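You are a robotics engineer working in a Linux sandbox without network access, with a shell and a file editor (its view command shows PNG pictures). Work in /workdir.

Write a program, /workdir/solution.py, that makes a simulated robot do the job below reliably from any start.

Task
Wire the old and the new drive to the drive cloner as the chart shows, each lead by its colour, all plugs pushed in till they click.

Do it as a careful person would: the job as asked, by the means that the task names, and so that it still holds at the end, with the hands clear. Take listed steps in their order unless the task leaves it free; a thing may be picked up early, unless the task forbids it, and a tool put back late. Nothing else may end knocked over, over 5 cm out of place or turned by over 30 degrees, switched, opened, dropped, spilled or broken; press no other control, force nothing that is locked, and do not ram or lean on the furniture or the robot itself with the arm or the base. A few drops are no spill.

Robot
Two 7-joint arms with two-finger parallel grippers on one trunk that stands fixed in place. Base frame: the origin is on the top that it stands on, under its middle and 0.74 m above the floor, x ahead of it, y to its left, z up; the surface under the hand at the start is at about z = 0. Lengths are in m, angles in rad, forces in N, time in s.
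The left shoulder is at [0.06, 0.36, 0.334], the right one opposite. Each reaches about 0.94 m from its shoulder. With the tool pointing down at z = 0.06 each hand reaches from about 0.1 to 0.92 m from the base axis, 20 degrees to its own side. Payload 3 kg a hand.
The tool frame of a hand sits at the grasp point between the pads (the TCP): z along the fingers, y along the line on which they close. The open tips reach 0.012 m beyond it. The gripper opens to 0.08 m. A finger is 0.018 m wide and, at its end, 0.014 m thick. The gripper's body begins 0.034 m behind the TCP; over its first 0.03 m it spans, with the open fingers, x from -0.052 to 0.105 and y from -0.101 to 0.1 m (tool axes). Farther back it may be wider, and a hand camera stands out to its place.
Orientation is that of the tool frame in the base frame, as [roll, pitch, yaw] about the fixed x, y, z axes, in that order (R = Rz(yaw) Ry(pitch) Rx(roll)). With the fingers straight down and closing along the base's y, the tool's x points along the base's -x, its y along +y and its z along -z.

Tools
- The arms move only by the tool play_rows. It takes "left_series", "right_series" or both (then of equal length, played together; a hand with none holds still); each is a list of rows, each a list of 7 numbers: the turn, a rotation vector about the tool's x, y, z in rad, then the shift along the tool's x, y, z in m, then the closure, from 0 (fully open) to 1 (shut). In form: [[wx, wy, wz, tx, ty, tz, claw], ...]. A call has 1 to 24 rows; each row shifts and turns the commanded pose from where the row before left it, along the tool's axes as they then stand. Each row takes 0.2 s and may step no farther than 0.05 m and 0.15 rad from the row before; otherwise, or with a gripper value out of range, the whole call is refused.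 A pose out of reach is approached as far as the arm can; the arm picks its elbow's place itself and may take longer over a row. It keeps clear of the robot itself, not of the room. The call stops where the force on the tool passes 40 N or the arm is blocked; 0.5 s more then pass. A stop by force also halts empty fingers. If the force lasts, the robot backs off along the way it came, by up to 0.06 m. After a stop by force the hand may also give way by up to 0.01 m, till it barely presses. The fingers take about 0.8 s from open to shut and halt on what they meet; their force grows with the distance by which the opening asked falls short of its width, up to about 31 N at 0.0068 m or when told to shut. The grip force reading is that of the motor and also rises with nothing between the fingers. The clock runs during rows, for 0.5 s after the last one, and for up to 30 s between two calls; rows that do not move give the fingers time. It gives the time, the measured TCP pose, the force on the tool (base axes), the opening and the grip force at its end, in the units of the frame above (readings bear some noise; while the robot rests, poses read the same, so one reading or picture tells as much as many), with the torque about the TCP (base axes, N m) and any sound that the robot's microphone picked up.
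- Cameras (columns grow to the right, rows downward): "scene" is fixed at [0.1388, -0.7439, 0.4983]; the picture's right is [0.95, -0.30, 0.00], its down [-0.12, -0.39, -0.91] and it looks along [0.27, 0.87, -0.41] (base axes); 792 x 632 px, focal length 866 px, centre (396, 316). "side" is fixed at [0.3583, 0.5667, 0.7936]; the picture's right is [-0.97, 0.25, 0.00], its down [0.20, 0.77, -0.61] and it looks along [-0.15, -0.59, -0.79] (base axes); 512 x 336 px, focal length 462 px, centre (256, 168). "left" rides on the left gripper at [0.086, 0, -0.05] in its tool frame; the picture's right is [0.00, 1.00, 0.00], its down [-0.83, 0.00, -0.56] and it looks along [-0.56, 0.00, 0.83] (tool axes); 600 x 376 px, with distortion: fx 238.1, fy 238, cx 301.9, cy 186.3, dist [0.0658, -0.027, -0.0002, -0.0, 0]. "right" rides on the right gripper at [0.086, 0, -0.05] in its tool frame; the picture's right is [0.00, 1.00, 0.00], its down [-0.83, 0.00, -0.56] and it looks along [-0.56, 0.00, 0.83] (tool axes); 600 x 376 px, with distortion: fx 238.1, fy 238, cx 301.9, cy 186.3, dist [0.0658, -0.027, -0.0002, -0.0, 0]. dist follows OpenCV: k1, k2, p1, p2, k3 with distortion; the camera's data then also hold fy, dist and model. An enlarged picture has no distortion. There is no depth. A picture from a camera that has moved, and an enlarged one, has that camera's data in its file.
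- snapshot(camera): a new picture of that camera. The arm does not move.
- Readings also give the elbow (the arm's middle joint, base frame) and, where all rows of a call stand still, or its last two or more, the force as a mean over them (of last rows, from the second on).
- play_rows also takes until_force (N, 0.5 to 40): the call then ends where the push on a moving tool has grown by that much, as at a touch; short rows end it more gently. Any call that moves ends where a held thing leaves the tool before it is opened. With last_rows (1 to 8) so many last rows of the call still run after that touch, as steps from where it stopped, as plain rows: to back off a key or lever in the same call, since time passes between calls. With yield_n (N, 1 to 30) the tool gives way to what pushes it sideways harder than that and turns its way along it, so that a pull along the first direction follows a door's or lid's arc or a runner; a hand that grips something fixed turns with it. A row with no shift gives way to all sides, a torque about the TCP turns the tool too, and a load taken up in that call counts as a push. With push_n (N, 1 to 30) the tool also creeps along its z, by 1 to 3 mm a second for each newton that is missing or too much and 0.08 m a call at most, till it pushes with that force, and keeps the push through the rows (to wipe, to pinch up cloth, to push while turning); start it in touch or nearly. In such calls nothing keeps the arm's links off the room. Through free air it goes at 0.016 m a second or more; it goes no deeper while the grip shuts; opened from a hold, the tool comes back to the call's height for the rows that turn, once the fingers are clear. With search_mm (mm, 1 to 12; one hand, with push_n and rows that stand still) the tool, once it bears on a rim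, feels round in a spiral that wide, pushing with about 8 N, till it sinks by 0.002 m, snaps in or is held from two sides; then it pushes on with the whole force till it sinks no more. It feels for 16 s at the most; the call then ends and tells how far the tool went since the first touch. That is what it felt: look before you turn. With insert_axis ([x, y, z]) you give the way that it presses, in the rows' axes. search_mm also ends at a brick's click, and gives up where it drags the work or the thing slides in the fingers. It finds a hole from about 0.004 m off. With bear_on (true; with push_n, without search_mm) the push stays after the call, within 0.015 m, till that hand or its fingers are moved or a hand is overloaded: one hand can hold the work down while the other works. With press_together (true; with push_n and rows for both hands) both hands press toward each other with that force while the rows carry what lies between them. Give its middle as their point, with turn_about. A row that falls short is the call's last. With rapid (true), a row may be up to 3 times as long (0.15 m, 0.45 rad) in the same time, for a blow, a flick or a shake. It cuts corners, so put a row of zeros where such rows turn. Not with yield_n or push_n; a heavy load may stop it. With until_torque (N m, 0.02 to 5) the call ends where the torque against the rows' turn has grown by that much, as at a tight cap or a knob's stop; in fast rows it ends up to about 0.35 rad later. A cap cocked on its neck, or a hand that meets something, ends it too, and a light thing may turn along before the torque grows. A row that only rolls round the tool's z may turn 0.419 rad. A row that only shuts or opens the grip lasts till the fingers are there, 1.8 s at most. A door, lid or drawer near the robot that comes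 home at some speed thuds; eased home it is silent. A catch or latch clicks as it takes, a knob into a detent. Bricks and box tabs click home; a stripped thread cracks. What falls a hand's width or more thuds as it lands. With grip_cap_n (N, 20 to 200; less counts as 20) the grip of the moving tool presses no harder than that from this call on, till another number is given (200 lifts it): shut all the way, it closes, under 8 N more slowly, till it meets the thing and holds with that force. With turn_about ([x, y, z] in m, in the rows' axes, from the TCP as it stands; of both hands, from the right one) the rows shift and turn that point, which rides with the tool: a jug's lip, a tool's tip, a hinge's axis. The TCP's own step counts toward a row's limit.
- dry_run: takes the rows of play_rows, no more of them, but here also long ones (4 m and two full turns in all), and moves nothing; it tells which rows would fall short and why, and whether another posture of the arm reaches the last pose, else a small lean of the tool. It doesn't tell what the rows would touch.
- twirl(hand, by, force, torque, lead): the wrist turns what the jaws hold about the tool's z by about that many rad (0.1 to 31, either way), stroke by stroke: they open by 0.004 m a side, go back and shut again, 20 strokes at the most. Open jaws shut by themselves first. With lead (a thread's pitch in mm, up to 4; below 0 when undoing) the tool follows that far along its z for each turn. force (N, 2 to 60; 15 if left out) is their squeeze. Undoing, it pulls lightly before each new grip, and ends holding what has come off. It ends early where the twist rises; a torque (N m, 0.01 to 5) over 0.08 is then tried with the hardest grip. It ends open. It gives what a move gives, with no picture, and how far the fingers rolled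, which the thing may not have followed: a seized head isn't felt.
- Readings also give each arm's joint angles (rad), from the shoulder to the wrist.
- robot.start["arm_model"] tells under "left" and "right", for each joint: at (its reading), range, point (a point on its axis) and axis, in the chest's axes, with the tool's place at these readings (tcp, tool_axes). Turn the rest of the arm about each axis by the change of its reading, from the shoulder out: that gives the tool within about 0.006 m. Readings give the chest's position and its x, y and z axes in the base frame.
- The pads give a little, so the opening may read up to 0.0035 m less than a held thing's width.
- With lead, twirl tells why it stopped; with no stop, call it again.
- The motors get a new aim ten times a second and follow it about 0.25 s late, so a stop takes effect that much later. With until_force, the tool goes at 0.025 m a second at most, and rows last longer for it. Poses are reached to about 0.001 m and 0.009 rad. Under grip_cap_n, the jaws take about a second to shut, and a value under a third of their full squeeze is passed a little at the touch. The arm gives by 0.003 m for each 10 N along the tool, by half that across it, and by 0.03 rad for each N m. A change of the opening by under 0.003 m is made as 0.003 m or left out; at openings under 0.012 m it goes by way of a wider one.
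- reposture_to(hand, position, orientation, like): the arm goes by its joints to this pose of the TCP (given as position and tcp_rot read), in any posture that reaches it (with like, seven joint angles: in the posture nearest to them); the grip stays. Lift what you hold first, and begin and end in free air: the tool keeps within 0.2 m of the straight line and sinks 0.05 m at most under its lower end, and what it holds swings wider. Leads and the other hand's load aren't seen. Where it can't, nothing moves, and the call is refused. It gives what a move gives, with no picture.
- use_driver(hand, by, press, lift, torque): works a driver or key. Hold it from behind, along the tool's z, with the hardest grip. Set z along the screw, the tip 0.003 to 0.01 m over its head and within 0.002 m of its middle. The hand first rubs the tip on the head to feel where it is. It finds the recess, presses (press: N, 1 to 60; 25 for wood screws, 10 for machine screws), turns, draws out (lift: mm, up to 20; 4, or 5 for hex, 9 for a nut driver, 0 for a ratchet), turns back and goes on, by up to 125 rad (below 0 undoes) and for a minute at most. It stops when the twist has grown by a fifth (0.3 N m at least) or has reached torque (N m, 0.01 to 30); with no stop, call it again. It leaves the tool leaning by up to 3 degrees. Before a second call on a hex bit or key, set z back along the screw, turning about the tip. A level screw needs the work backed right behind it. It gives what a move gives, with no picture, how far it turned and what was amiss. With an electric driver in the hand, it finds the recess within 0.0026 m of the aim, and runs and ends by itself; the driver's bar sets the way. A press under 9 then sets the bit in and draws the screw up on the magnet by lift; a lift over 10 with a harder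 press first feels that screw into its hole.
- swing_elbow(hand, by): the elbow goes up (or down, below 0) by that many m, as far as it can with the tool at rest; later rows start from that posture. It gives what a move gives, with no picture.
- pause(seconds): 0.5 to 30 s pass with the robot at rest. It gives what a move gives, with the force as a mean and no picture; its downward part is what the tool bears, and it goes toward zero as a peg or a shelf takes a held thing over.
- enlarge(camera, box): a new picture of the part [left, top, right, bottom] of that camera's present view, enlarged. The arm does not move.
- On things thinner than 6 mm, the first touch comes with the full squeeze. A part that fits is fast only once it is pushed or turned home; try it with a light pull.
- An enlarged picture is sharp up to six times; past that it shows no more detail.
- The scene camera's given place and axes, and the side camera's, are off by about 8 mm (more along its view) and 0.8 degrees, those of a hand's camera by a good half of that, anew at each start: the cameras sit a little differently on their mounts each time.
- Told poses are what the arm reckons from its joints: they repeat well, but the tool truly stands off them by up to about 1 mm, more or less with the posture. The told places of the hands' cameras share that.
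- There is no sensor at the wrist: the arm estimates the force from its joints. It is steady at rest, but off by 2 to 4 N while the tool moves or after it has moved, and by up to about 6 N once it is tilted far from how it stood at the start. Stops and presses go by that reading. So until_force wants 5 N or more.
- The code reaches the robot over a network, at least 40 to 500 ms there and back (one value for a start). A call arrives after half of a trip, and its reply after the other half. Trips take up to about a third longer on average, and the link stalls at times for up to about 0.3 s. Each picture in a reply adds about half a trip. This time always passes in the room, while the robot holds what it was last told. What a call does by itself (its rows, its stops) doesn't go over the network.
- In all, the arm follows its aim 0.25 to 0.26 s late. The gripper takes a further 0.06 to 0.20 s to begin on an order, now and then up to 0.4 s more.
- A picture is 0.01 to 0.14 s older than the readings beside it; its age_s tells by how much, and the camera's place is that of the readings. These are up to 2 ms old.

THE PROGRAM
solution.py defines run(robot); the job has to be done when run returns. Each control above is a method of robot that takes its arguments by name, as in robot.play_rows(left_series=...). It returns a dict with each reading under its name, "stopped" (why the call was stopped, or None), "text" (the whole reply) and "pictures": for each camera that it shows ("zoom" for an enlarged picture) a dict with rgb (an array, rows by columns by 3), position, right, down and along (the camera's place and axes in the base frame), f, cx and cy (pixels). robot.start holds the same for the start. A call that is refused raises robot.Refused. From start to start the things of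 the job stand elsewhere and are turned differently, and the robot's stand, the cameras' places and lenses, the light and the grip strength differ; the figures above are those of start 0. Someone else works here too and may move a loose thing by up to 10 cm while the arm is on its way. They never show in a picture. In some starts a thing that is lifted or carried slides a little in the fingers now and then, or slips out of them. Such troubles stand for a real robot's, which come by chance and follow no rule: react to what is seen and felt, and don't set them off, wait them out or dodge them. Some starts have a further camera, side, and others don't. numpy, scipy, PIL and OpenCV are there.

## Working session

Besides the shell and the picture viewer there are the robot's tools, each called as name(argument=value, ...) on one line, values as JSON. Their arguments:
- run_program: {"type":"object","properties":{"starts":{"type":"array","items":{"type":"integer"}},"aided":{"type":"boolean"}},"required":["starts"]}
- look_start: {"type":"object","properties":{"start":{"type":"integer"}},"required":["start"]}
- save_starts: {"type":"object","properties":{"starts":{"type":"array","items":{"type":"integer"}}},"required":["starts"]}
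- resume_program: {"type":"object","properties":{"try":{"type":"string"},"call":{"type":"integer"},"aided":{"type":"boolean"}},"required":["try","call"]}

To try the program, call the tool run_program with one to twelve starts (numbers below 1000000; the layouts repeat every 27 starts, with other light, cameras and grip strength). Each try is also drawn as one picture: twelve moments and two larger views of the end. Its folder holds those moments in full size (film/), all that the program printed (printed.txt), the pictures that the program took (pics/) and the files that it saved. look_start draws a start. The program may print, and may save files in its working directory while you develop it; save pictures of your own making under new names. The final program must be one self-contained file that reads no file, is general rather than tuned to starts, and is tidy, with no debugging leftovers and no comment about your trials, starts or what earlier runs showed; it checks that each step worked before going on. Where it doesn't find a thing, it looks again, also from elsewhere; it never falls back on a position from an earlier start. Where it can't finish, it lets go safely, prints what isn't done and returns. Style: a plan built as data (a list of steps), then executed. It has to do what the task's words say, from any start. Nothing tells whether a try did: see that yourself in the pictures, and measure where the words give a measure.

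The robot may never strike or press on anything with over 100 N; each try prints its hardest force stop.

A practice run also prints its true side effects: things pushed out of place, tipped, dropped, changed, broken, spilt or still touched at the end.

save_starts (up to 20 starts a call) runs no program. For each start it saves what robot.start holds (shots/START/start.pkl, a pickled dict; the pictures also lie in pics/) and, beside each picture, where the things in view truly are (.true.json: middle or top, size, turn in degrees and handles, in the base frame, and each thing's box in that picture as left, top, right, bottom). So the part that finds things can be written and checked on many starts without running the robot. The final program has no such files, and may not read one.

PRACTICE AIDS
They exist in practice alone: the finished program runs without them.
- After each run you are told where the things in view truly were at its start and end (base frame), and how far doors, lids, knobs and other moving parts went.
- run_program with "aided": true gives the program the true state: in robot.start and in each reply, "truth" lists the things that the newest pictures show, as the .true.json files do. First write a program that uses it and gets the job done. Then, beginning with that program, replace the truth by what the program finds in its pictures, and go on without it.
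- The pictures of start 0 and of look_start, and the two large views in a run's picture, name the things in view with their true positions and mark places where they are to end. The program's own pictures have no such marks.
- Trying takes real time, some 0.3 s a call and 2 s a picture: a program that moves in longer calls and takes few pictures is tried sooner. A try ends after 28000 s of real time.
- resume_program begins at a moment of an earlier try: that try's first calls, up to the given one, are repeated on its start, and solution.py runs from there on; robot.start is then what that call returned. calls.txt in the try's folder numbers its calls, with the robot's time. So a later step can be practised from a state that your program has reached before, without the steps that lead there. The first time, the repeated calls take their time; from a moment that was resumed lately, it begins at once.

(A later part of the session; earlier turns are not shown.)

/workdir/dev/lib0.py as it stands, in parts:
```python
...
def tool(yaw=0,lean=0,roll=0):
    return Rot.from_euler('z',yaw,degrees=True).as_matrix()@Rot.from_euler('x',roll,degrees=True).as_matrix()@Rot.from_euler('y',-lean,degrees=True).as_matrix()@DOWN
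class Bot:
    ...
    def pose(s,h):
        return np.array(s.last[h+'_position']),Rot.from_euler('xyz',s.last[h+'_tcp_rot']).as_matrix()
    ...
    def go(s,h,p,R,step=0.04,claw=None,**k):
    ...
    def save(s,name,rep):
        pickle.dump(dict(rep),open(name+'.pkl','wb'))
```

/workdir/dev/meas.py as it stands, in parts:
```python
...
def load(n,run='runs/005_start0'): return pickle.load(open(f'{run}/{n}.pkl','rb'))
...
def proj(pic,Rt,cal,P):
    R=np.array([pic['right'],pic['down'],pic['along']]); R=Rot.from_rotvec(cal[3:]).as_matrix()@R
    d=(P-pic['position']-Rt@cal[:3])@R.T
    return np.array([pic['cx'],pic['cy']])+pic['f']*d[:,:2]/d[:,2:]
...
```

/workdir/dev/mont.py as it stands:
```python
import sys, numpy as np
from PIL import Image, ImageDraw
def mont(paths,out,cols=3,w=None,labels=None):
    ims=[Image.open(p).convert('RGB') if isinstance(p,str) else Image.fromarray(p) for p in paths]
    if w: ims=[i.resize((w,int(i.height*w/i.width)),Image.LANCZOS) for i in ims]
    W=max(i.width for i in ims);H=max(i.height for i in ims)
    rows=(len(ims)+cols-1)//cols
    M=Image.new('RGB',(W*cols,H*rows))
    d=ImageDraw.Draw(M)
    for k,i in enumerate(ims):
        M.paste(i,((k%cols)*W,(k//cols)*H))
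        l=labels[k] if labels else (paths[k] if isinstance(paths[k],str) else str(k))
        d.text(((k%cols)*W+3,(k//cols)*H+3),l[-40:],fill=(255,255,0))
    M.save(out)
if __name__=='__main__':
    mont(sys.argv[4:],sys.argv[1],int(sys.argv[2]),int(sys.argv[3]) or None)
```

View /workdir/dev/m1.png

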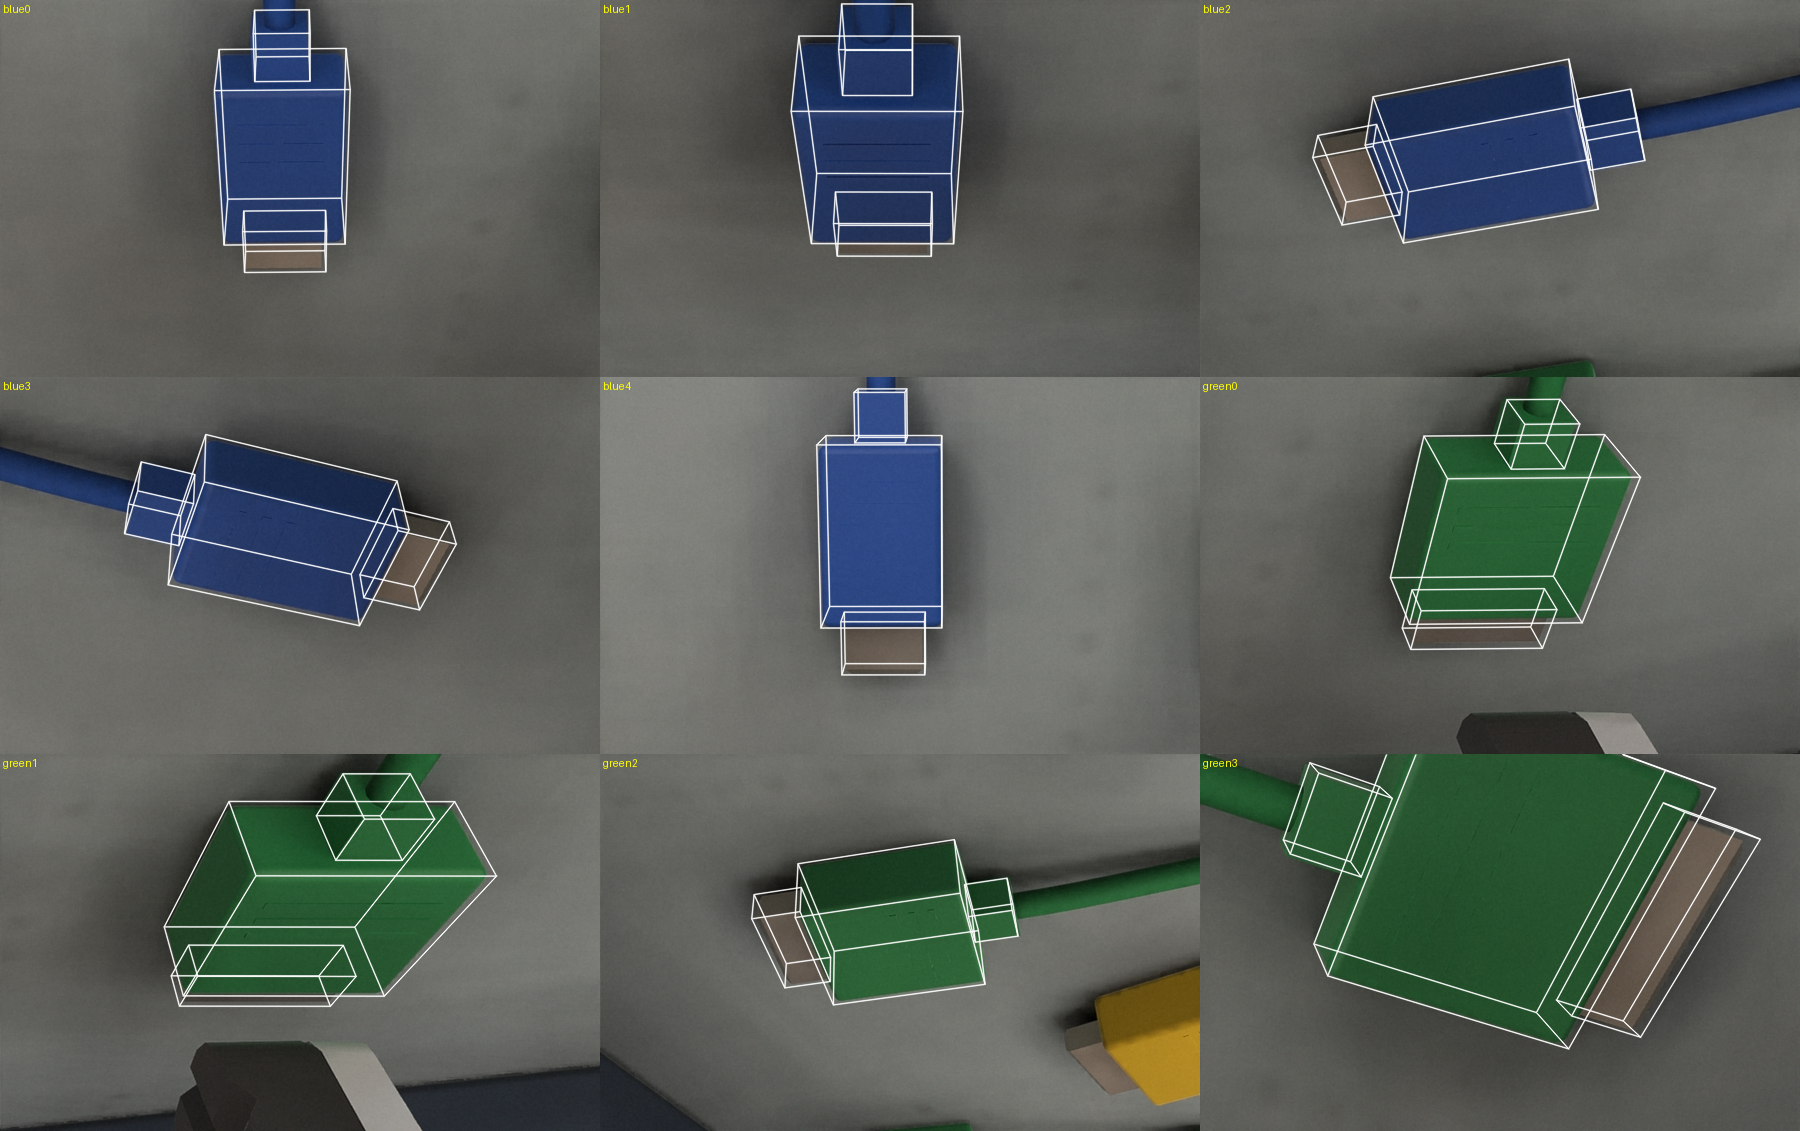

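```bash
cd /workdir; cat >> dev/lib0.py <<'E'
def zoom(b,h,name,pt,w):
    p,R=b.pose(h)
    c=p+R@np.array([0.086,0,-0.05]); right=R@[0,1,0]; down=R@[-.827,0,-.5624]; along=R@[-.5624,0,.827]
    d=np.array(pt)-c; u=301.9+238*d@right/(d@along); v=186.3+238*d@down/(d@along)
    hh=w*376/600
    u=np.clip(u,w/2,600-w/2); v=np.clip(v,hh/2,376-hh/2)
    box=[int(u-w/2),int(v-hh/2),int(u+w/2),int(v+hh/2)]
    r=b.r.enlarge(camera=h,box=box); r=dict(r); r['pose']=(p,R); r['aim']=pt; b.save(name,r); return r
def tail(r,h):
    L=r['text'].split('\n'); i=[k for k,l in enumerate(L) if l.startswith('chest axes')][0]
    return str(([r[h+'_position'],r[h+'_contact_force'],r[h+'_width'],r[h+'_grip_force']],L[i+1:],[(k,r[k]) for k in r if not k.startswith(('left','right','chest','text','pictures','truth','clock'))]))
def plugs(robot,col):
    r=robot.snapshot(camera='scene')
    return [t for t in r['truth'] if t['name']==col+' plug']
E
cat dev/lib0.py > solution.py; cat >> solution.py <<'E'
def run(robot):
    b=Bot(robot); h='right'
    b.go('left',[0.45,0.5,0.3],tool())
    b.go(h,[0.3,-0.1,0.2],tool())
    k=0
    for col,W,sel,py,mode in [('blue',.017,max,-0.025,0),('blue',.017,min,-0.23,1),('yellow',.025,min,0.072,2),('yellow',.025,max,0.17,1)]:
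        ps=[t for t in plugs(robot,col) if t['centre'][2]<0.02]; print(ps)
        t=sel(ps,key=lambda t:t['centre'][1]); yaw=t['yaw']+90; c=np.array(t['centre']); a=np.array([np.cos(np.radians(yaw)),np.sin(np.radians(yaw)),0])
        g=c-0.003*a; claw=1-(W+0.014)/0.08
        b.go(h,[*g[:2],0.08],tool(yaw),claw=claw)
        b.go(h,[*g[:2],0.03],tool(yaw))
        b.go(h,[*g[:2],0.0135],tool(yaw),step=0.01)
        b.claw[h]=1.; b.last=robot.play_rows(right_series=[[0,0,0,0,0,0,1.]]); print(tail(b.last,h))
        zoom(b,h,f'grip{k}',b.pose(h)[0]+[0,0,-0.005],160)
        b.go(h,[*g[:2],0.05],tool(yaw),step=0.015)
        b.go(h,[0.33,py,0.0445],tool(0),step=0.02); print(tail(b.last,h))
        T=[0.3647-0.0235-0.003,py+(0.002 if mode==2 else 0),0.0445+(0.0015 if mode==2 else 0)]
        b.go(h,T,tool(0))
        zoom(b,h,f'pre{k}',b.pose(h)[0]+[0.005,0,-0.005],160)
        if mode==0:
            r=b.go(h,np.array(T)+[0.016,0,0],tool(0),step=0.001,until_force=30); print(tail(r,h))
        else:
            b.last=robot.play_rows(right_series=[[0,0,0,0,0,0,1.]]*5,push_n=28,search_mm=4,insert_axis=[-1,0,0]); print(b.last['clock'],tail(b.last,h))
        zoom(b,h,f'in{k}',b.pose(h)[0]+[0.005,0,-0.005],160)
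        b.claw[h]=1-(W+0.008)/0.08; b.last=robot.play_rows(right_series=[[0,0,0,0,0,0,b.claw[h]]]); print(tail(b.last,h))
        p=b.pose(h)[0]
        b.go(h,p+[0,0,0.05],tool(0),step=0.015)
        b.go(h,p+[0.0,0,0.08],tool(0,-25))
        zoom(b,h,f'out{k}',[0.355,py,0.036],160)
        b.go(h,p+[0,0,0.15],tool(0)); k+=1
    print(robot.snapshot(camera='scene')['truth'])
E
```

```text
(no output)
```

run_program(starts=[0], aided=true)

```text
start 0: the program ran to its end; ended at 110 s after 71 calls; force stops 0; side effects: none; picture: runs/006_start0/film.png
truly, at the start (base frame, m): yellow power lead middle [0.168, 0.071, 0.004]; yellow plug middle [0.258, 0.12, 0.005], turned -87.0 degrees; yellow plug middle [0.263, 0.03, 0.005], turned -88.0 degrees; red data lead middle [0.192, 0.187, 0.003]; red plug middle [0.269, 0.256, 0.005], turned -74.0 degrees; red plug middle [0.294, 0.169, 0.005], turned -74.0 degrees; blue data lead middle [0.168, -0.1, 0.003]; blue plug middle [0.269, -0.084, 0.005], turned -107.0 degrees; blue plug middle [0.243, -0.17, 0.005], turned -107.0 degrees; green power lead middle [0.227, 0.046, 0.003]; green plug middle [0.333, 0.056, 0.005], turned -111.0 degrees; green plug middle [0.294, -0.027, 0.005], turned -107.0 degrees; wiring chart middle [0.599, -0.019, 0.133], turned -90.0 degrees
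truly, at the end (base frame, m): yellow power lead middle [0.262, 0.121, 0.021]; yellow plug middle [0.352, 0.17, 0.036], turned -90.0 degrees; yellow plug middle [0.352, 0.072, 0.036], turned -90.0 degrees; red data lead middle [0.194, 0.185, 0.003]; red plug middle [0.269, 0.256, 0.005], turned -74.0 degrees; red plug middle [0.295, 0.169, 0.005], turned -69.0 degrees; blue data lead middle [0.274, -0.127, 0.024]; blue plug middle [0.352, -0.025, 0.036], turned -90.0 degrees; blue plug middle [0.352, -0.23, 0.036], turned -90.0 degrees; green power lead middle [0.227, 0.046, 0.003]; green plug middle [0.333, 0.056, 0.005], turned -111.0 degrees; green plug middle [0.294, -0.027, 0.005], turned -107.0 degrees; wiring chart middle [0.599, -0.019, 0.133], turned -90.0 degrees
opped', None)])
right go [0.3504 0.1701 0.098 ] -> [0.3499 0.1704 0.0978] rot err [0.21 0.23 0.09] None [0.4, 0.0, 0.3] [-1.161, -0.848, 2.161, 1.943, 0.929, 0.895, 0.504] []
right go [0.3504 0.1701 0.128 ] -> [0.3503 0.1696 0.1285] rot err [-0.13 -0.36 -0.29] None [1.3, -1.7, 2.3] [-1.436, -0.794, 2.258, 1.747, 0.953, 1.347, 0.431] []
right go [0.3504 0.1701 0.198 ] -> [0.3507 0.1699 0.1982] rot err [0.09 0.23 0.32] None [-0.1, -1.6, 0.4] [-1.056, -0.684, 2.0, 1.946, 0.745, 1.018, 0.6] []
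[{'name': 'yellow power lead', 'centre': [0.262, 0.121, 0.021], 'corners': [[0.221, 0.152, 0.01], [0.22, 0.09, 0.008], [0.332, 0.072, 0.035], [0.332, 0.17, 0.037]], 'top_z': 0.037}, {'name': 'yellow plug', 'centre': [0.352, 0.17, 0.036], 'size': [0.025, 0.01, 0.041], 'yaw': -90.0, 'tilt': 88, 'foot_top_z': [0.031, 0.042]}, {'name': 'yellow plug', 'centre': [0.352, 0.072, 0.036], 'size': [0.025, 0.01, 0.041], 'yaw': -90.0, 'tilt': 92, 'foot_top_z': [0.03, 0.041]}, {'name': 'red data lead', 'centre': [0.194, 0.185, 0.003], 'corners': [[0.143, 0.202, 0.002], [0.172, 0.141, 0.002], [0.276, 0.162, 0.005], [0.249, 0.25, 0.005]], 'top_z': 0.005}, {'name': 'red plug', 'centre': [0.269, 0.256, 0.005], 'size': [0.017, 0.01, 0.041], 'yaw': -74.0, 'tilt': 90, 'foot_top_z': [0.0, 0.01]}, {'name': 'red plug', 'centre': [0.295, 0.169, 0.005], 'size': [0.017, 0.01, 0.041], 'yaw': -69.0, 'tilt': 90, 'foot_top_z': [0.0, 0.01]}, {'name': 'blue data lead', 'centre': [0.274, -0.127, 0.024], 'corners': [[0.27, -0.054, 0.024], [0.278, -0.205, 0.026], [0.332, -0.23, 0.036], [0.332, -0.025, 0.036]], 'top_z': 0.036}, {'name': 'blue plug', 'centre': [0.352, -0.025, 0.036], 'size': [0.017, 0.01, 0.041], 'yaw': -90.0, 'tilt': 90, 'foot_top_z': [0.031, 0.041]}, {'name': 'blue plug', 'centre': [0.352, -0.23, 0.036], 'size': [0.017, 0.01, 0.041], 'yaw': -90.0, 'tilt': 90, 'foot_top_z': [0.031, 0.041]}, {'name': 'green power lead', 'centre': [0.227, 0.046, 0.003], 'corners': [[0.174, 0.034, 0.002], [0.274, -0.021, 0.005], [0.314, 0.063, 0.005], [0.199, 0.092, 0.002]], 'top_z': 0.005}, {'name': 'green plug', 'centre': [0.333, 0.056, 0.005], 'size': [0.025, 0.01, 0.041], 'yaw': -111.0, 'tilt': 90, 'foot_top_z': [0.0, 0.01]}, {'name': 'green plug', 'centre': [0.294, -0.027, 0.005], 'size': [0.025, 0.01, 0.041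], 'yaw': -107.0, 'tilt': 90, 'foot_top_z': [0.0, 0.01]}, {'name': 'wiring chart', 'centre': [0.599, -0.019, 0.133], 'size': [0.42, 0.193, 0.265], 'yaw': -90.0, 'tilt': 0, 'foot_top_z': [0.0, 0.265]}]
```

```bash
cd /workdir; grep -v " go " runs/006_start0/printed.txt | cut -c1-520 | head -20;  python3 - <<'E'
import pickle,sys
sys.path.insert(0,'dev')
from mont import mont
n=[f'{a}{k}' for k in range(4) for a in ('grip','pre','in','out')]
mont([pickle.load(open(f'runs/006_start0/{a}.pkl','rb'))['pictures']['zoom']['rgb'] for a in n],'dev/m1.png',4,480,n)
E
```

```text
[{'name': 'blue plug', 'centre': [0.269, -0.084, 0.005], 'size': [0.017, 0.01, 0.041], 'yaw': -107.0, 'tilt': 90, 'foot_top_z': [0.0, 0.01]}, {'name': 'blue plug', 'centre': [0.243, -0.17, 0.005], 'size': [0.017, 0.01, 0.041], 'yaw': -107.0, 'tilt': 90, 'foot_top_z': [0.0, 0.01]}]
([[0.2665, -0.0838, 0.0135], [0.7, -1.5, 1.0], 0.0161, 31.8], [], [('stopped', None)])
([[0.3302, -0.0248, 0.0443], [2.1, -0.8, -1.5], 0.0161, 30.9], [], [('stopped', None)])
([[0.3497, -0.0247, 0.0444], [-12.6, 0.0, 2.8], 0.0161, 30.8], ['heard: snap'], [('stopped', None), ('heard', 'snap')])
([[0.3497, -0.0247, 0.0444], [0.8, -1.0, -0.4], 0.0253, 0.1], [], [('stopped', None)])
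[{'name': 'blue plug', 'centre': [0.247, -0.171, 0.005], 'size': [0.017, 0.01, 0.041], 'yaw': -137.0, 'tilt': 90, 'foot_top_z': [0.0, 0.01]}]
([[0.2437, -0.169, 0.013], [1.3, -1.0, 0.1], 0.0161, 30.4], [], [('stopped', None)])
([[0.3308, -0.2299, 0.0448], [1.2, -0.8, 0.8], 0.0161, 31.0], [], [('stopped', None)])
47.6 ([[0.3494, -0.2299, 0.0441], [-1.6, -1.8, 1.9], 0.0161, 30.8], ['heard: snap', 'stopped in row 5 (right hand): it sank and bears again, or is held from two sides; the commanded pose is now the measured one'], [('stopped', 'stopped in row 5 (right hand): it sank and bears again, or is held from two sides; the commanded pose is now the measured one'), ('the right tool went since the first touch', [0.0068, -0.0001, 0.0008]), ('heard', 'snap'), ('stopped in row 5 (right hand)', 'it sank and bears again, or is held
([[0.3494, -0.23, 0.044], [-0.4, -2.1, 0.2], 0.0253, 0.0], [], [('stopped', None)])
[{'name': 'yellow plug', 'centre': [0.258, 0.12, 0.005], 'size': [0.025, 0.01, 0.041], 'yaw': -87.0, 'tilt': 90, 'foot_top_z': [0.0, 0.01]}, {'name': 'yellow plug', 'centre': [0.263, 0.03, 0.005], 'size': [0.025, 0.01, 0.041], 'yaw': -88.0, 'tilt': 89, 'foot_top_z': [0.0, 0.011]}]
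([[0.26, 0.0298, 0.0139], [1.4, 0.5, -0.6], 0.0242, 30.4], [], [('stopped', None)])
([[0.33, 0.0719, 0.0455], [-0.6, -1.6, 1.5], 0.0242, 30.3], [], [('stopped', None)])
75.8 ([[0.3496, 0.0722, 0.0466], [0.6, -1.4, 0.9], 0.0242, 31.1], ['heard: snap', 'stopped in row 5 (right hand): it sank and bears again, or is held from two sides; the commanded pose is now the measured one'], [('stopped', 'stopped in row 5 (right hand): it sank and bears again, or is held from two sides; the commanded pose is now the measured one'), ('the right tool went since the first touch', [0.0083, -0.0023, 0.0011]), ('heard', 'snap'), ('stopped in row 5 (right hand)', 'it sank and bears again, or is held f
([[0.3496, 0.0721, 0.0465], [1.6, -1.2, 0.6], 0.0331, 0.1], [], [('stopped', None)])
[{'name': 'yellow plug', 'centre': [0.275, 0.142, 0.005], 'size': [0.025, 0.01, 0.041], 'yaw': -72.0, 'tilt': 90, 'foot_top_z': [0.0, 0.01]}]
([[0.271, 0.1423, 0.0163], [0.9, -0.3, 6.7], 0.0239, 30.8], [], [('stopped', None)])
([[0.3302, 0.1701, 0.0442], [1.2, -3.5, -0.4], 0.0239, 30.7], [], [('stopped', None)])
100.9 ([[0.3504, 0.1701, 0.048], [-2.0, 0.1, 1.0], 0.0237, 30.9], ['heard: snap', 'stopped in row 5 (right hand): it sank and bears again, or is held from two sides; the commanded pose is now the measured one'], [('stopped', 'stopped in row 5 (right hand): it sank and bears again, or is held from two sides; the commanded pose is now the measured one'), ('the right tool went since the first touch', [0.0094, -0.0004, 0.0032]), ('heard', 'snap'), ('stopped in row 5 (right hand)', 'it sank and bears again, or is held f
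([[0.3504, 0.1701, 0.048], [-0.8, 0.4, 0.9], 0.0329, 0.0], [], [('stopped', None)])
```

View /workdir/dev/m1.png

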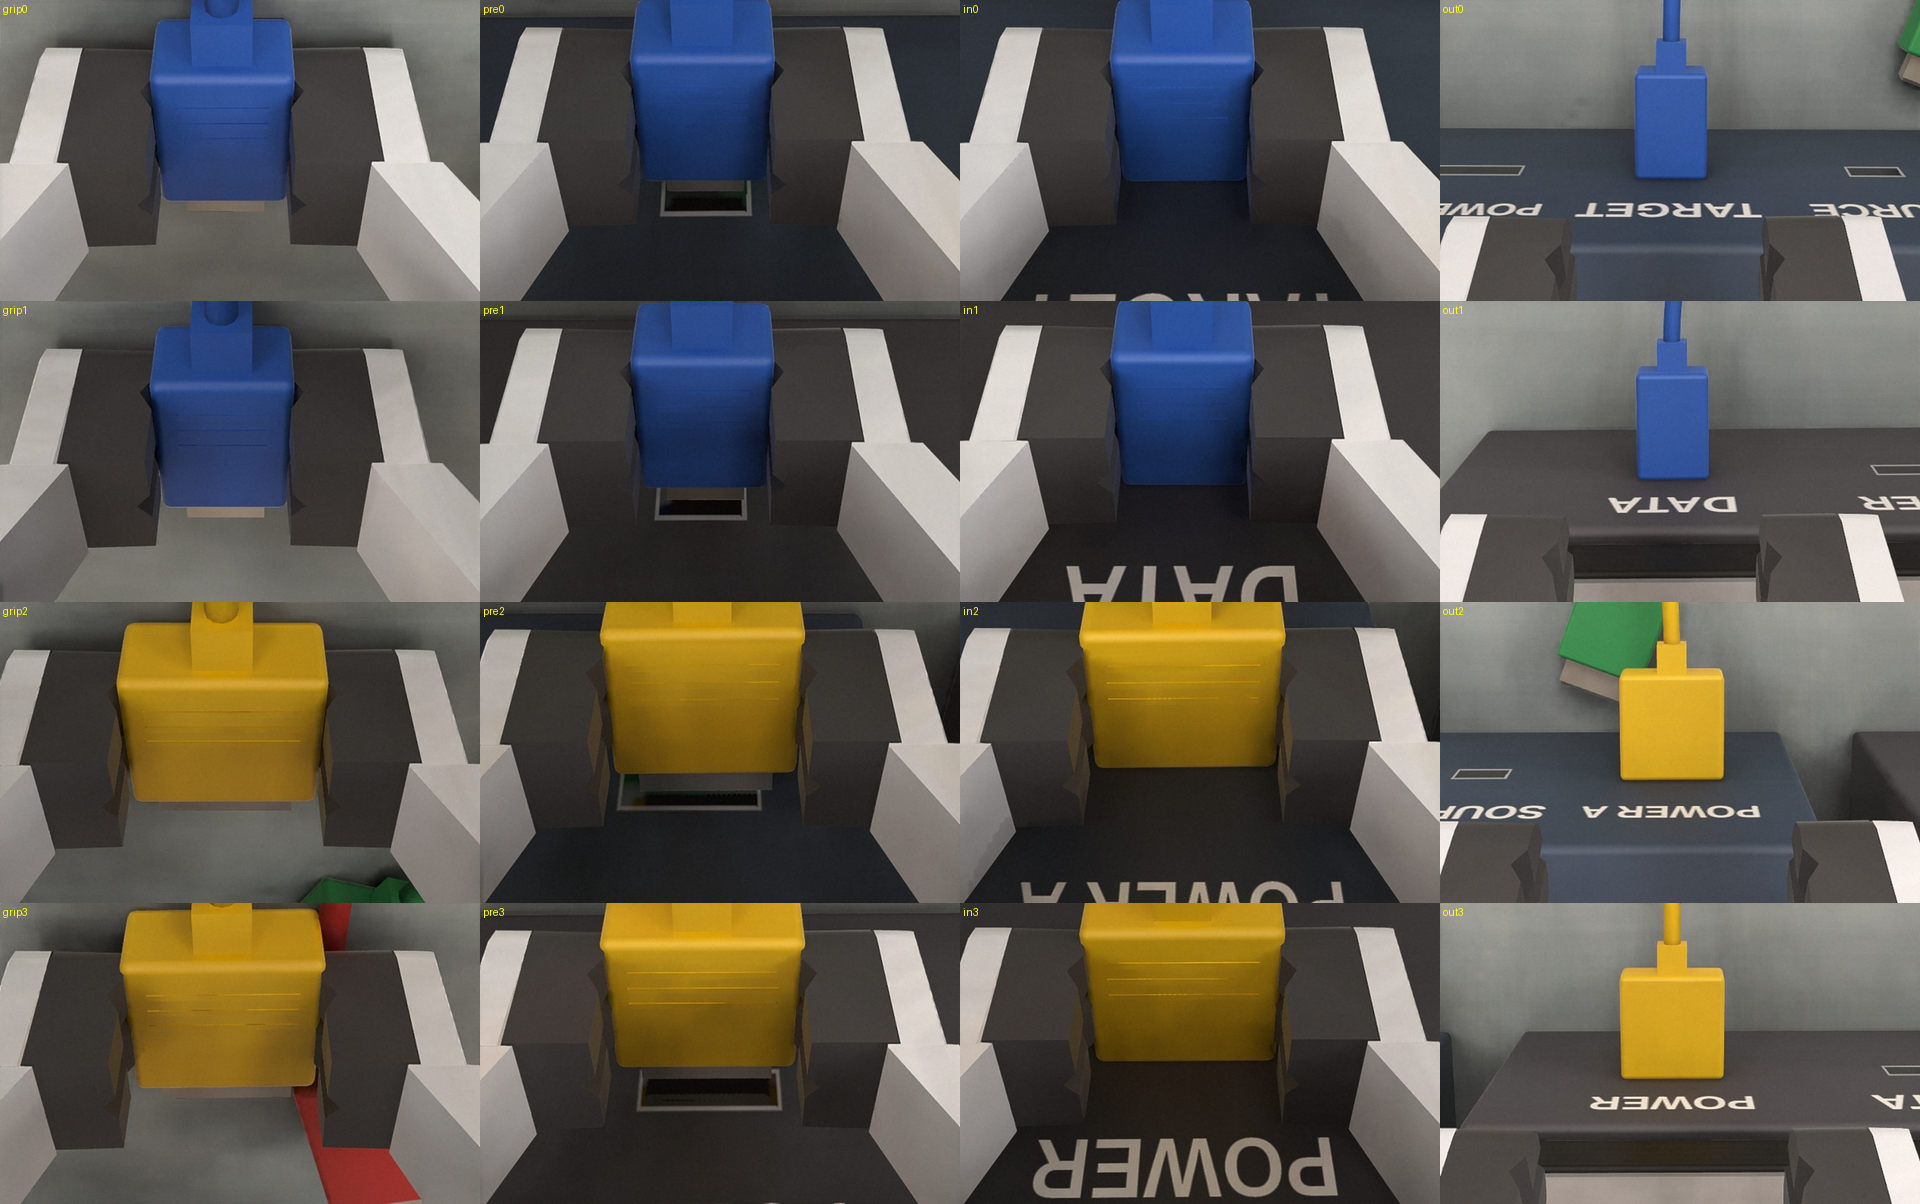

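View /workdir/runs/006_start0/film.png

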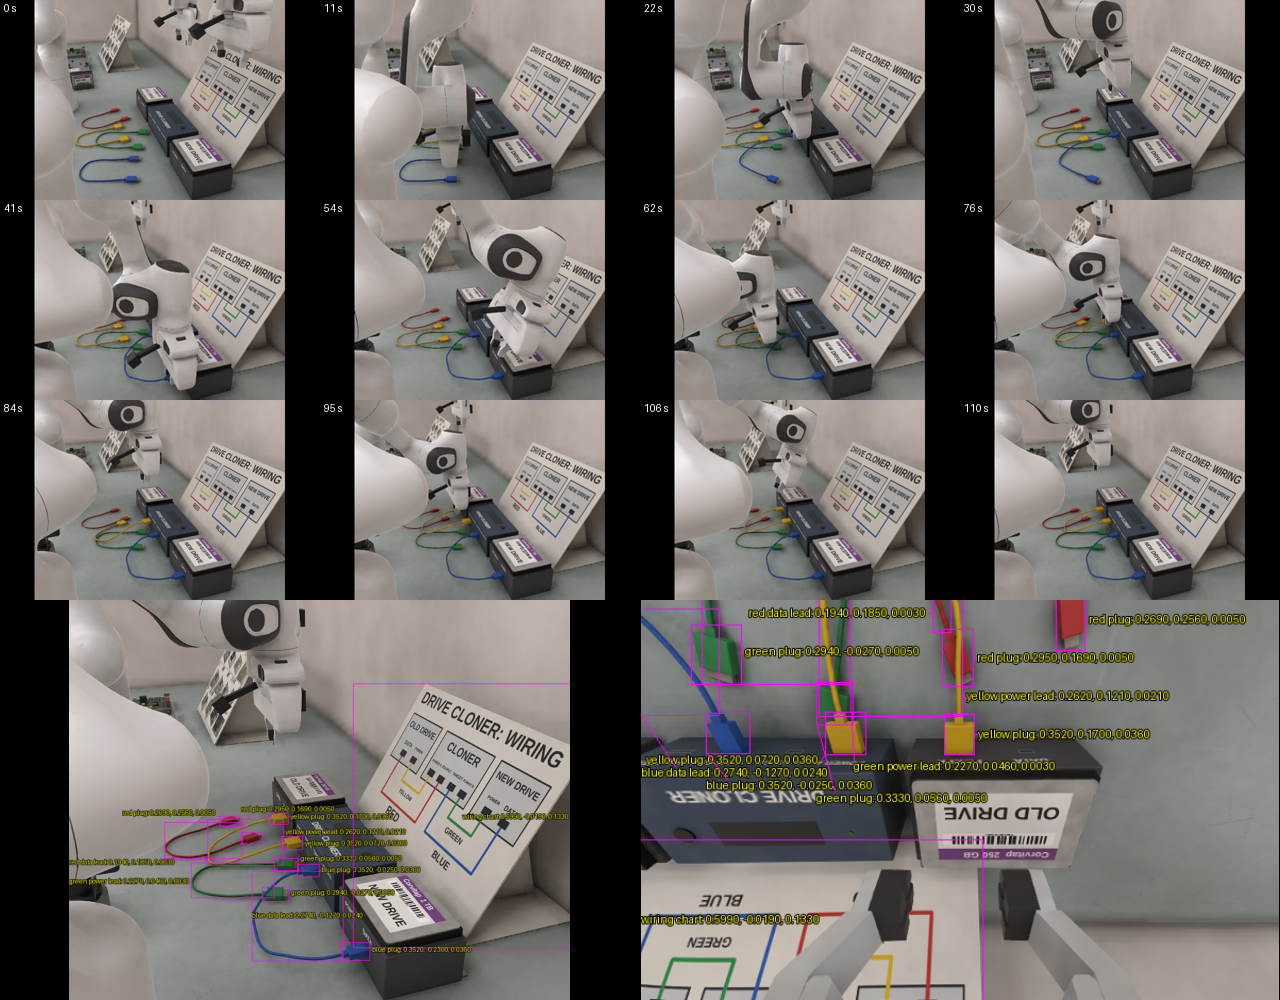

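```bash
cd /workdir; cat > dev/fing.py <<'E'
import sys; sys.path.insert(0,'dev')
from meas import *
from mont import mont
cal=np.load('dev/cal0.npy')
obs=[]
for run,n in [('runs/005_start0','f0'),('runs/005_start0','f1'),('runs/004_start0','f2'),('runs/006_start0','grip0'),('runs/006_start0','grip2')]:
    r=load(n,run); 
    if 'pose' in r: p,R=r['pose']; w={'grip0':0.0161,'grip2':0.0242}[n]
    else:
        pic=r['pictures']['zoom']; print(list(r))
        Rc=np.array([pic['right'],pic['down'],pic['along']]).T
        R=Rc@np.array([[0,1,0],[-.82671,0,-.56262],[-.56262,0,.82671]]); p=pic['position']-R@[0.086,0,-0.05]; w=0.08 if n!='f2' else 0
    pic=r['pictures']['zoom']; print(n,R.T@(pic['position']-p),np.array([pic['right'],pic['down'],pic['along']])@R)
    obs.append((pic,p,R,w))
def segs(x,w):
    xa,ya,zc,yc=x; o=[]
    for s in (-1,1):
        o.append(([xa,s*(w/2+ya),zc+0.002],[xa,s*(w/2+ya),0.009],s))
        o.append(([0.007,s*(w/2+yc),zc],[-0.007,s*(w/2+yc),zc],s))
    return o
x=np.array([0.00875,0.008,-0.006,0.0075])
for reach in (25,10,5,3):
    T=[]
    for k,(pic,p,R,w) in enumerate(obs):
        g=cv2.GaussianBlur(pic['rgb'].astype(np.float32).mean(2),(0,0),1)
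        for j,(a,b,s) in enumerate(segs(x,w)):
            t=np.linspace(0,1,12)[:,None]; P=(np.array(a)+t*(np.array(b)-a))@R.T+p; q=proj(pic,R,cal,P)
            if q[:,0].min()<20 or q[:,0].max()>580: continue
            d=q[-1]-q[0]; n=np.array([d[1],-d[0]])/np.linalg.norm(d); n*=np.sign(n[0])*s
            ss=np.arange(-reach,reach,.1); S=(q[:,None]+ss[None,:,None]*n-0.5).astype(np.float32)
            f=lambda o:cv2.remap(g,S[...,0]+np.float32(o*n[0]),S[...,1]+np.float32(o*n[1]),cv2.INTER_CUBIC)
            o=ss[np.argmax(f(1)-f(-1),1)]; T.append((k,j,t,q+o[:,None]*n,n))
    def res(y):
        o=[]
        c=cal.copy(); c[1]+=y[4]
        for k,j,t,q,n in T:
            pic,p,R,w=obs[k]; a,b,s=segs(y[:4],w)[j]; P=(np.array(a)+t*(np.array(b)-a))@R.T+p
            o.append((proj(pic,R,c,P)-q)@n)
        return np.concatenate(o)
    s=least_squares(res,np.r_[x,0],x_scale=.001,loss='soft_l1'); x=s.x[:4]; cal[1]+=s.x[4]; print(s.x.round(5),np.median(abs(s.fun)),np.std(s.fun))
print(np.round(s.fun.reshape(-1,12)[:,[0,5,11]],1).tolist())
ims=[]
for pic,p,R,w in obs:
    im=pic['rgb'].copy()
    for a,b,s in segs(x,w)+[([x[0],-w/2-.014,0.0122],[x[0],w/2+.014,0.0122],0)]:
        q=proj(pic,R,cal,np.array([a,b])@R.T+p)-.5; cv2.line(im,tuple((q[0]*16).astype(int)),tuple((q[1]*16).astype(int)),(255,0,0),1,cv2.LINE_AA,4)
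    ims.append(im)
mont(ims[:4],'dev/m1.png',2)
E
python3 dev/fing.py
```

```text
['stopped', 'text', '4.04 times; it has an f, cx and cy of its own', 'truth', 'pictures']
f0 [ 8.60053267e-02  3.33372421e-06 -5.00031035e-02] [[ 3.57369000e-06  1.00000009e+00 -6.05277375e-05]
 [-8.26768902e-01  3.11000000e-05 -5.62660159e-01]
 [-5.62660088e-01 -5.20500000e-05  8.26769011e-01]]
['stopped', 'text', '4.04 times; it has an f, cx and cy of its own', 'truth', 'pictures']
f1 [ 8.60001785e-02  2.63471777e-06 -5.00001103e-02] [[ 2.08573806e-05  1.00000017e+00 -1.68196608e-05]
 [-8.26719448e-01 -7.78000000e-06 -5.62626539e-01]
 [-5.62626390e-01 -2.56400000e-05  8.26719550e-01]]
['stopped', 'text', '4.07 times; it has an f, cx and cy of its own', 'truth', 'pictures']
f2 [ 8.60085206e-02 -5.15053622e-06 -5.00056557e-02] [[ 1.65153360e-06  1.00005156e+00  1.05851362e-04]
 [-8.26724852e-01 -6.09200000e-05 -5.62560301e-01]
 [-5.62716781e-01  8.65800000e-05  8.26749637e-01]]
grip0 [ 0.0867738  -0.00036471 -0.04855394] [[-2.36630952e-04  1.00001247e+00 -6.08292121e-04]
 [-8.26078947e-01 -6.27327868e-04 -5.63610530e-01]
 [-5.63564522e-01  3.41061044e-04  8.26053947e-01]]
grip2 [ 0.08695845 -0.00020166 -0.04890038] [[-1.08451997e-03  9.99927880e-01  6.92538932e-04]
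 [-8.26720497e-01 -4.71255458e-04 -5.62601464e-01]
 [-5.62620902e-01 -1.21296241e-03  8.26699117e-01]]
[ 0.00844  0.00931 -0.00837  0.007   -0.00011] 2.968214740614245 5.832482860696851
[ 8.34e-03  9.42e-03 -8.34e-03  7.00e-03  3.00e-05] 2.7436577622935574 4.556730767428909
[ 8.04e-03  9.54e-03 -8.35e-03  6.97e-03 -2.00e-05] 1.9254785568248476 2.6875255334506067
[ 0.00787  0.00964 -0.00834  0.00697  0.     ] 1.7538747744734688 2.04515219768609
[[2.8, 2.4, -0.2], [3.1, 3.1, 3.1], [-1.7, -1.2, -1.4], [-1.2, -1.1, 2.9], [1.9, 0.3, 0.8], [3.1, 3.1, 3.1], [-0.2, -2.0, 1.4], [0.5, 0.3, 3.0], [3.6, -2.3, -2.4], [-2.8, -2.8, 2.8], [-2.2, 1.6, 1.5], [-1.3, -1.1, 0.6], [3.5, -2.4, -2.5], [-1.1, -1.2, 3.1], [-0.2, 0.7, 0.5], [0.1, 0.2, -1.6]]
```

View /workdir/dev/m1.png

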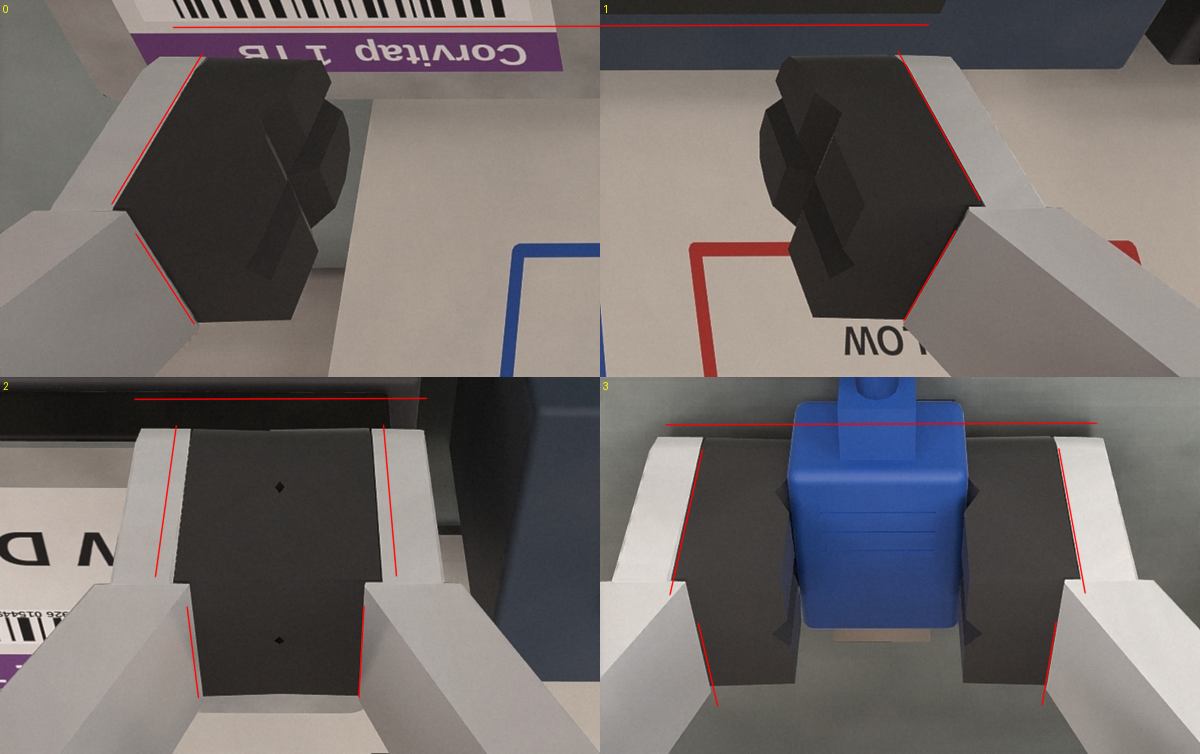

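```bash
cd /workdir; python3 - <<'E'
import sys; sys.path.insert(0,'dev')
from meas import *
np.set_printoptions(suppress=True,precision=4,linewidth=200)
for run,ns in [('runs/005_start0',['port0','port1','port2','port5','port6','port10','blue0','green0','blue3']),('runs/006_start0',['grip0','pre0','in0','out0','grip1','pre1','out1'])]:
    for n in ns:
        r=load(n,run); p,R=r['pose']; pic=r['pictures']['zoom']
        print(n,R.T@(pic['position']-p),(np.array([pic['right'],pic['down'],pic['along']])@R).ravel())
r=load('p0s','runs/004_start0'); print(list(r))
import json
for s in range(0,27,3):
    d=pickle.load(open(f'shots/{s}/start.pkl','rb'))
    for h in ('left','right'):
        pic=d['pictures'][h]; R=Rot.from_euler('xyz',d[h+'_tcp_rot']).as_matrix()
        print(s,h,R.T@(pic['position']-d[h+'_position']),(np.array([pic['right'],pic['down'],pic['along']])@R).ravel(),pic['f'],pic['cx'],pic['cy'],pic['dist'],pic['rgb'].shape)
E
```

```text
port0 [ 0.0866 -0.0004 -0.0489] [-0.0008  1.     -0.0014 -0.8268 -0.0015 -0.5625 -0.5625  0.0007  0.8268]
port1 [ 0.0867 -0.0003 -0.0489] [-0.0002  1.     -0.0005 -0.8278 -0.0005 -0.5609 -0.5609  0.0004  0.8278]
port2 [ 0.0869 -0.0007 -0.0488] [-0.0006  1.     -0.0014 -0.8261 -0.0013 -0.5635 -0.5635  0.0008  0.8261]
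port5 [ 0.0865  0.     -0.0483] [-0.0002  1.      0.0012 -0.8265  0.0005 -0.5629 -0.5629 -0.0011  0.8266]
port6 [ 0.0868 -0.0002 -0.0489] [-0.0034  1.      0.0004 -0.8267 -0.0025 -0.5627 -0.5627 -0.0023  0.8267]
port10 [ 0.0867  0.0001 -0.0487] [-0.0028  1.     -0.0019 -0.8262 -0.0034 -0.5632 -0.5633 -0.0001  0.8263]
blue0 [ 0.0866  0.     -0.0488] [ 0.0003  1.      0.0028 -0.8273  0.0019 -0.5618 -0.5618 -0.0021  0.8272]
green0 [ 0.0866  0.     -0.0488] [ 0.0002  1.      0.0029 -0.8273  0.0018 -0.5618 -0.5619 -0.0022  0.8272]
blue3 [ 0.0869 -0.0006 -0.0484] [ 0.0032  1.      0.001  -0.8263  0.0032 -0.5633 -0.5632  0.0009  0.8263]
grip0 [ 0.0868 -0.0004 -0.0486] [-0.0002  1.     -0.0006 -0.8261 -0.0006 -0.5636 -0.5636  0.0003  0.8261]
pre0 [ 0.0866 -0.0006 -0.0488] [-0.0022  1.     -0.0011 -0.8267 -0.0024 -0.5625 -0.5625 -0.0003  0.8267]
in0 [ 0.0865 -0.0007 -0.0486] [-0.0001  1.     -0.0001 -0.8266 -0.0001 -0.5627 -0.5627 -0.      0.8266]
out0 [ 0.0866 -0.0001 -0.0487] [-0.0017  1.     -0.0004 -0.8261 -0.0017 -0.5636 -0.5636 -0.0007  0.8261]
grip1 [ 0.0869 -0.0002 -0.0488] [-0.0005  1.0001 -0.0007 -0.8262 -0.0009 -0.5633 -0.5633  0.0003  0.8263]
pre1 [ 0.0869 -0.0001 -0.0486] [-0.0015  1.      0.0007 -0.8264 -0.0008 -0.5632 -0.5632 -0.0015  0.8264]
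out1 [ 0.0869 -0.0002 -0.0483] [-0.0004  1.      0.0005 -0.8263 -0.0001 -0.5632 -0.5632 -0.0006  0.8263]
['stopped', 'text', 'taken', 'truth', 'pictures']
0 left [ 0.0869  0.0003 -0.0519] [-0.0002  1.      0.0012 -0.827   0.0005 -0.5622 -0.5622 -0.0011  0.827 ] 238.1 301.9 186.3 [ 0.0658 -0.027  -0.0002 -0.      0.    ] (376, 600, 3)
0 right [ 0.0867 -0.0004 -0.0487] [-0.0001  1.      0.001  -0.8266  0.0005 -0.5627 -0.5627 -0.001   0.8266] 238.1 301.9 186.3 [ 0.0658 -0.027  -0.0002 -0.      0.    ] (376, 600, 3)
3 left [ 0.0867  0.     -0.052 ] [ 0.0025  1.      0.0019 -0.8273  0.0032 -0.5618 -0.5618 -0.0002  0.8273] 238.1 301.9 186.3 [ 0.0658 -0.027  -0.0002 -0.      0.    ] (376, 600, 3)
3 right [ 0.0867 -0.0003 -0.0486] [ 0.0018  1.      0.0013 -0.8266  0.0021 -0.5627 -0.5627 -0.      0.8266] 238.1 301.9 186.3 [ 0.0658 -0.027  -0.0002 -0.      0.    ] (376, 600, 3)
6 left [ 0.0866  0.0001 -0.0521] [ 0.0004  1.     -0.0015 -0.8272 -0.0006 -0.5619 -0.5619  0.0014  0.8272] 238.1 301.9 186.3 [ 0.0658 -0.027  -0.0002 -0.      0.    ] (376, 600, 3)
6 right [ 0.0866  0.0001 -0.0487] [ 0.0004  1.     -0.0005 -0.8268  0.0001 -0.5624 -0.5624  0.0007  0.8268] 238.1 301.9 186.3 [ 0.0658 -0.027  -0.0002 -0.      0.    ] (376, 600, 3)
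9 left [ 0.0865  0.0004 -0.0519] [-0.0006  1.      0.0016 -0.8268  0.0003 -0.5627 -0.5627 -0.0016  0.8268] 238.1 301.9 186.3 [ 0.0658 -0.027  -0.0002 -0.      0.    ] (376, 600, 3)
9 right [ 0.0867 -0.0003 -0.0486] [-0.0005  1.      0.0012 -0.8271  0.0002 -0.562  -0.562  -0.0013  0.8271] 238.1 301.9 186.3 [ 0.0658 -0.027  -0.0002 -0.      0.    ] (376, 600, 3)
12 left [ 0.0867  0.0001 -0.0519] [-0.0013  1.      0.0015 -0.8277 -0.0003 -0.5612 -0.5612 -0.0019  0.8277] 238.1 301.9 186.3 [ 0.0658 -0.027  -0.0002 -0.      0.    ] (376, 600, 3)
12 right [ 0.0867 -0.0004 -0.0488] [-0.0003  1.     -0.0011 -0.828  -0.0008 -0.5606 -0.5606  0.0008  0.828 ] 238.1 301.9 186.3 [ 0.0658 -0.027  -0.0002 -0.      0.    ] (376, 600, 3)
15 left [ 0.0868  0.0002 -0.0521] [-0.0011  1.      0.0001 -0.827  -0.0009 -0.5623 -0.5623 -0.0007  0.827 ] 238.1 301.9 186.3 [ 0.0658 -0.027  -0.0002 -0.      0.    ] (376, 600, 3)
15 right [ 0.0867 -0.0002 -0.0485] [-0.0004  1.      0.     -0.8271 -0.0004 -0.562  -0.562  -0.0002  0.8271] 238.1 301.9 186.3 [ 0.0658 -0.027  -0.0002 -0.      0.    ] (376, 600, 3)
18 left [ 0.0867  0.0004 -0.0522] [-0.001   1.     -0.0011 -0.8273 -0.0015 -0.5618 -0.5618  0.0004  0.8273] 238.1 301.9 186.3 [ 0.0658 -0.027  -0.0002 -0.      0.    ] (376, 600, 3)
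18 right [ 0.0868 -0.0006 -0.0487] [ 0.0006  1.     -0.0002 -0.8272  0.0004 -0.5618 -0.5618  0.0005  0.8272] 238.1 301.9 186.3 [ 0.0658 -0.027  -0.0002 -0.      0.    ] (376, 600, 3)
21 left [ 0.0869  0.0003 -0.0517] [ 0.0002  1.     -0.0002 -0.8276  0.0001 -0.5612 -0.5612  0.0003  0.8276] 238.1 301.9 186.3 [ 0.0658 -0.027  -0.0002 -0.      0.    ] (376, 600, 3)
21 right [ 0.0866 -0.0001 -0.0493] [-0.0001  1.      0.0002 -0.8275  0.0001 -0.5614 -0.5614 -0.0001  0.8275] 238.1 301.9 186.3 [ 0.0658 -0.027  -0.0002 -0.      0.    ] (376, 600, 3)
24 left [ 0.087  -0.     -0.0522] [ 0.0004  1.      0.0011 -0.8273  0.0011 -0.5618 -0.5618 -0.0007  0.8273] 238.1 301.9 186.3 [ 0.0658 -0.027  -0.0002 -0.      0.    ] (376, 600, 3)
24 right [ 0.0868 -0.0006 -0.0489] [-0.0005  1.     -0.0002 -0.8272 -0.0005 -0.5619 -0.5619 -0.      0.8272] 238.1 301.9 186.3 [ 0.0658 -0.027  -0.0002 -0.      0.    ] (376, 600, 3)
```

```bash
cd /workdir; python3 - <<'E'
import re
s=open('dev/fing.py').read()
s=s.replace("""    if 'pose' in r: p,R=r['pose']; w={'grip0':0.0161,'grip2':0.0242}[n]
    else:
        pic=r['pictures']['zoom']; print(list(r))""","""    if 1:
        pic=r['pictures']['zoom']""").replace("R@[0.086,0,-0.05]; w=0.08 if n!='f2' else 0","R@[0.0867,-0.0003,-0.0487]; w={'grip0':0.0161,'grip2':0.0242,'f2':0}.get(n,0.08)")
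s=s.replace("; print(n,R.T@(pic['position']-p),np.array([pic['right'],pic['down'],pic['along']])@R)","").replace("('runs/004_start0','f2'),","")
s=s.replace("xa,ya,zc,yc=x;","xa,ya,zc,yc,ya2=x;").replace("[xa,s*(w/2+ya),0.009]","[xa,s*(w/2+ya2),0.009]").replace("0.008,-0.006,0.0075]","0.0092,-0.007,0.0072,0.009]").replace("y[4]","y[5]").replace("y[:4]","y[:5]").replace("s.x[:4]","s.x[:5]").replace("s.x[4]","s.x[5]").replace("(25,10,5,3)","(25,10,5,5,4)")
s=s.replace("c[1]+=y[5]","c[1]+=y[5]; c[3:]+=y[6:9]").replace("np.r_[x,0]","np.r_[x,0,0,0,0]").replace("cal[1]+=s.x[5];","cal[1]+=s.x[5]; cal[3:]+=s.x[6:9];").replace("return np.concatenate(o)","o=np.concatenate(o); return o if len(y)<0 else np.r_[o,np.repeat(c[3:]-cal0[3:],4)/0.002]").replace("obs=[]","obs=[]; cal0=cal.copy()")
open('dev/fing.py','w').write(s+"\nprint(cal[:3],np.degrees(cal[3:]))")
E
python3 dev/fing.py
```

```text
[ 8.74e-03  9.44e-03 -5.92e-03  8.04e-03  9.44e-03  8.00e-05  6.00e-05
  2.50e-04 -6.80e-04] 0.23398862324822 0.8965840808757181
[ 8.73e-03  9.45e-03 -5.94e-03  8.04e-03  9.45e-03  0.00e+00 -2.00e-05
  8.00e-05  1.20e-04] 0.19318671112921076 0.3907129225394611
[ 8.73e-03  9.46e-03 -5.93e-03  8.04e-03  9.45e-03 -1.00e-05 -2.00e-05
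 -1.30e-04  3.00e-05] 0.23029326920958093 0.36510733983305316
[ 8.72e-03  9.46e-03 -5.94e-03  8.03e-03  9.45e-03  0.00e+00  0.00e+00
  5.00e-05  0.00e+00] 0.19834302834958428 0.34602250898661985
[ 8.72e-03  9.46e-03 -5.94e-03  8.03e-03  9.46e-03 -0.00e+00 -3.00e-05
 -9.00e-05 -9.00e-05] 0.19928555098149006 0.3567015929328917
[[0.0, 0.0, 1.2], [-0.1, 0.0, 0.1], [-0.8, -0.2, 1.8], [-0.5, -0.2, 0.1], [0.4, 0.1, 0.1], [-0.3, -0.5, -0.7], [-0.4, -0.4, 0.1], [-0.0, -0.0, -0.0], [0.8, 0.4, 0.4], [0.0, 0.1, -0.2], [0.1, -0.1, 1.0], [0.4, 0.4, 0.6], [-0.0, 0.1, -0.3]]
[-0.00693053  0.00262387 -0.00174468] [-0.01218026 -0.1047397  -0.17025101]
```

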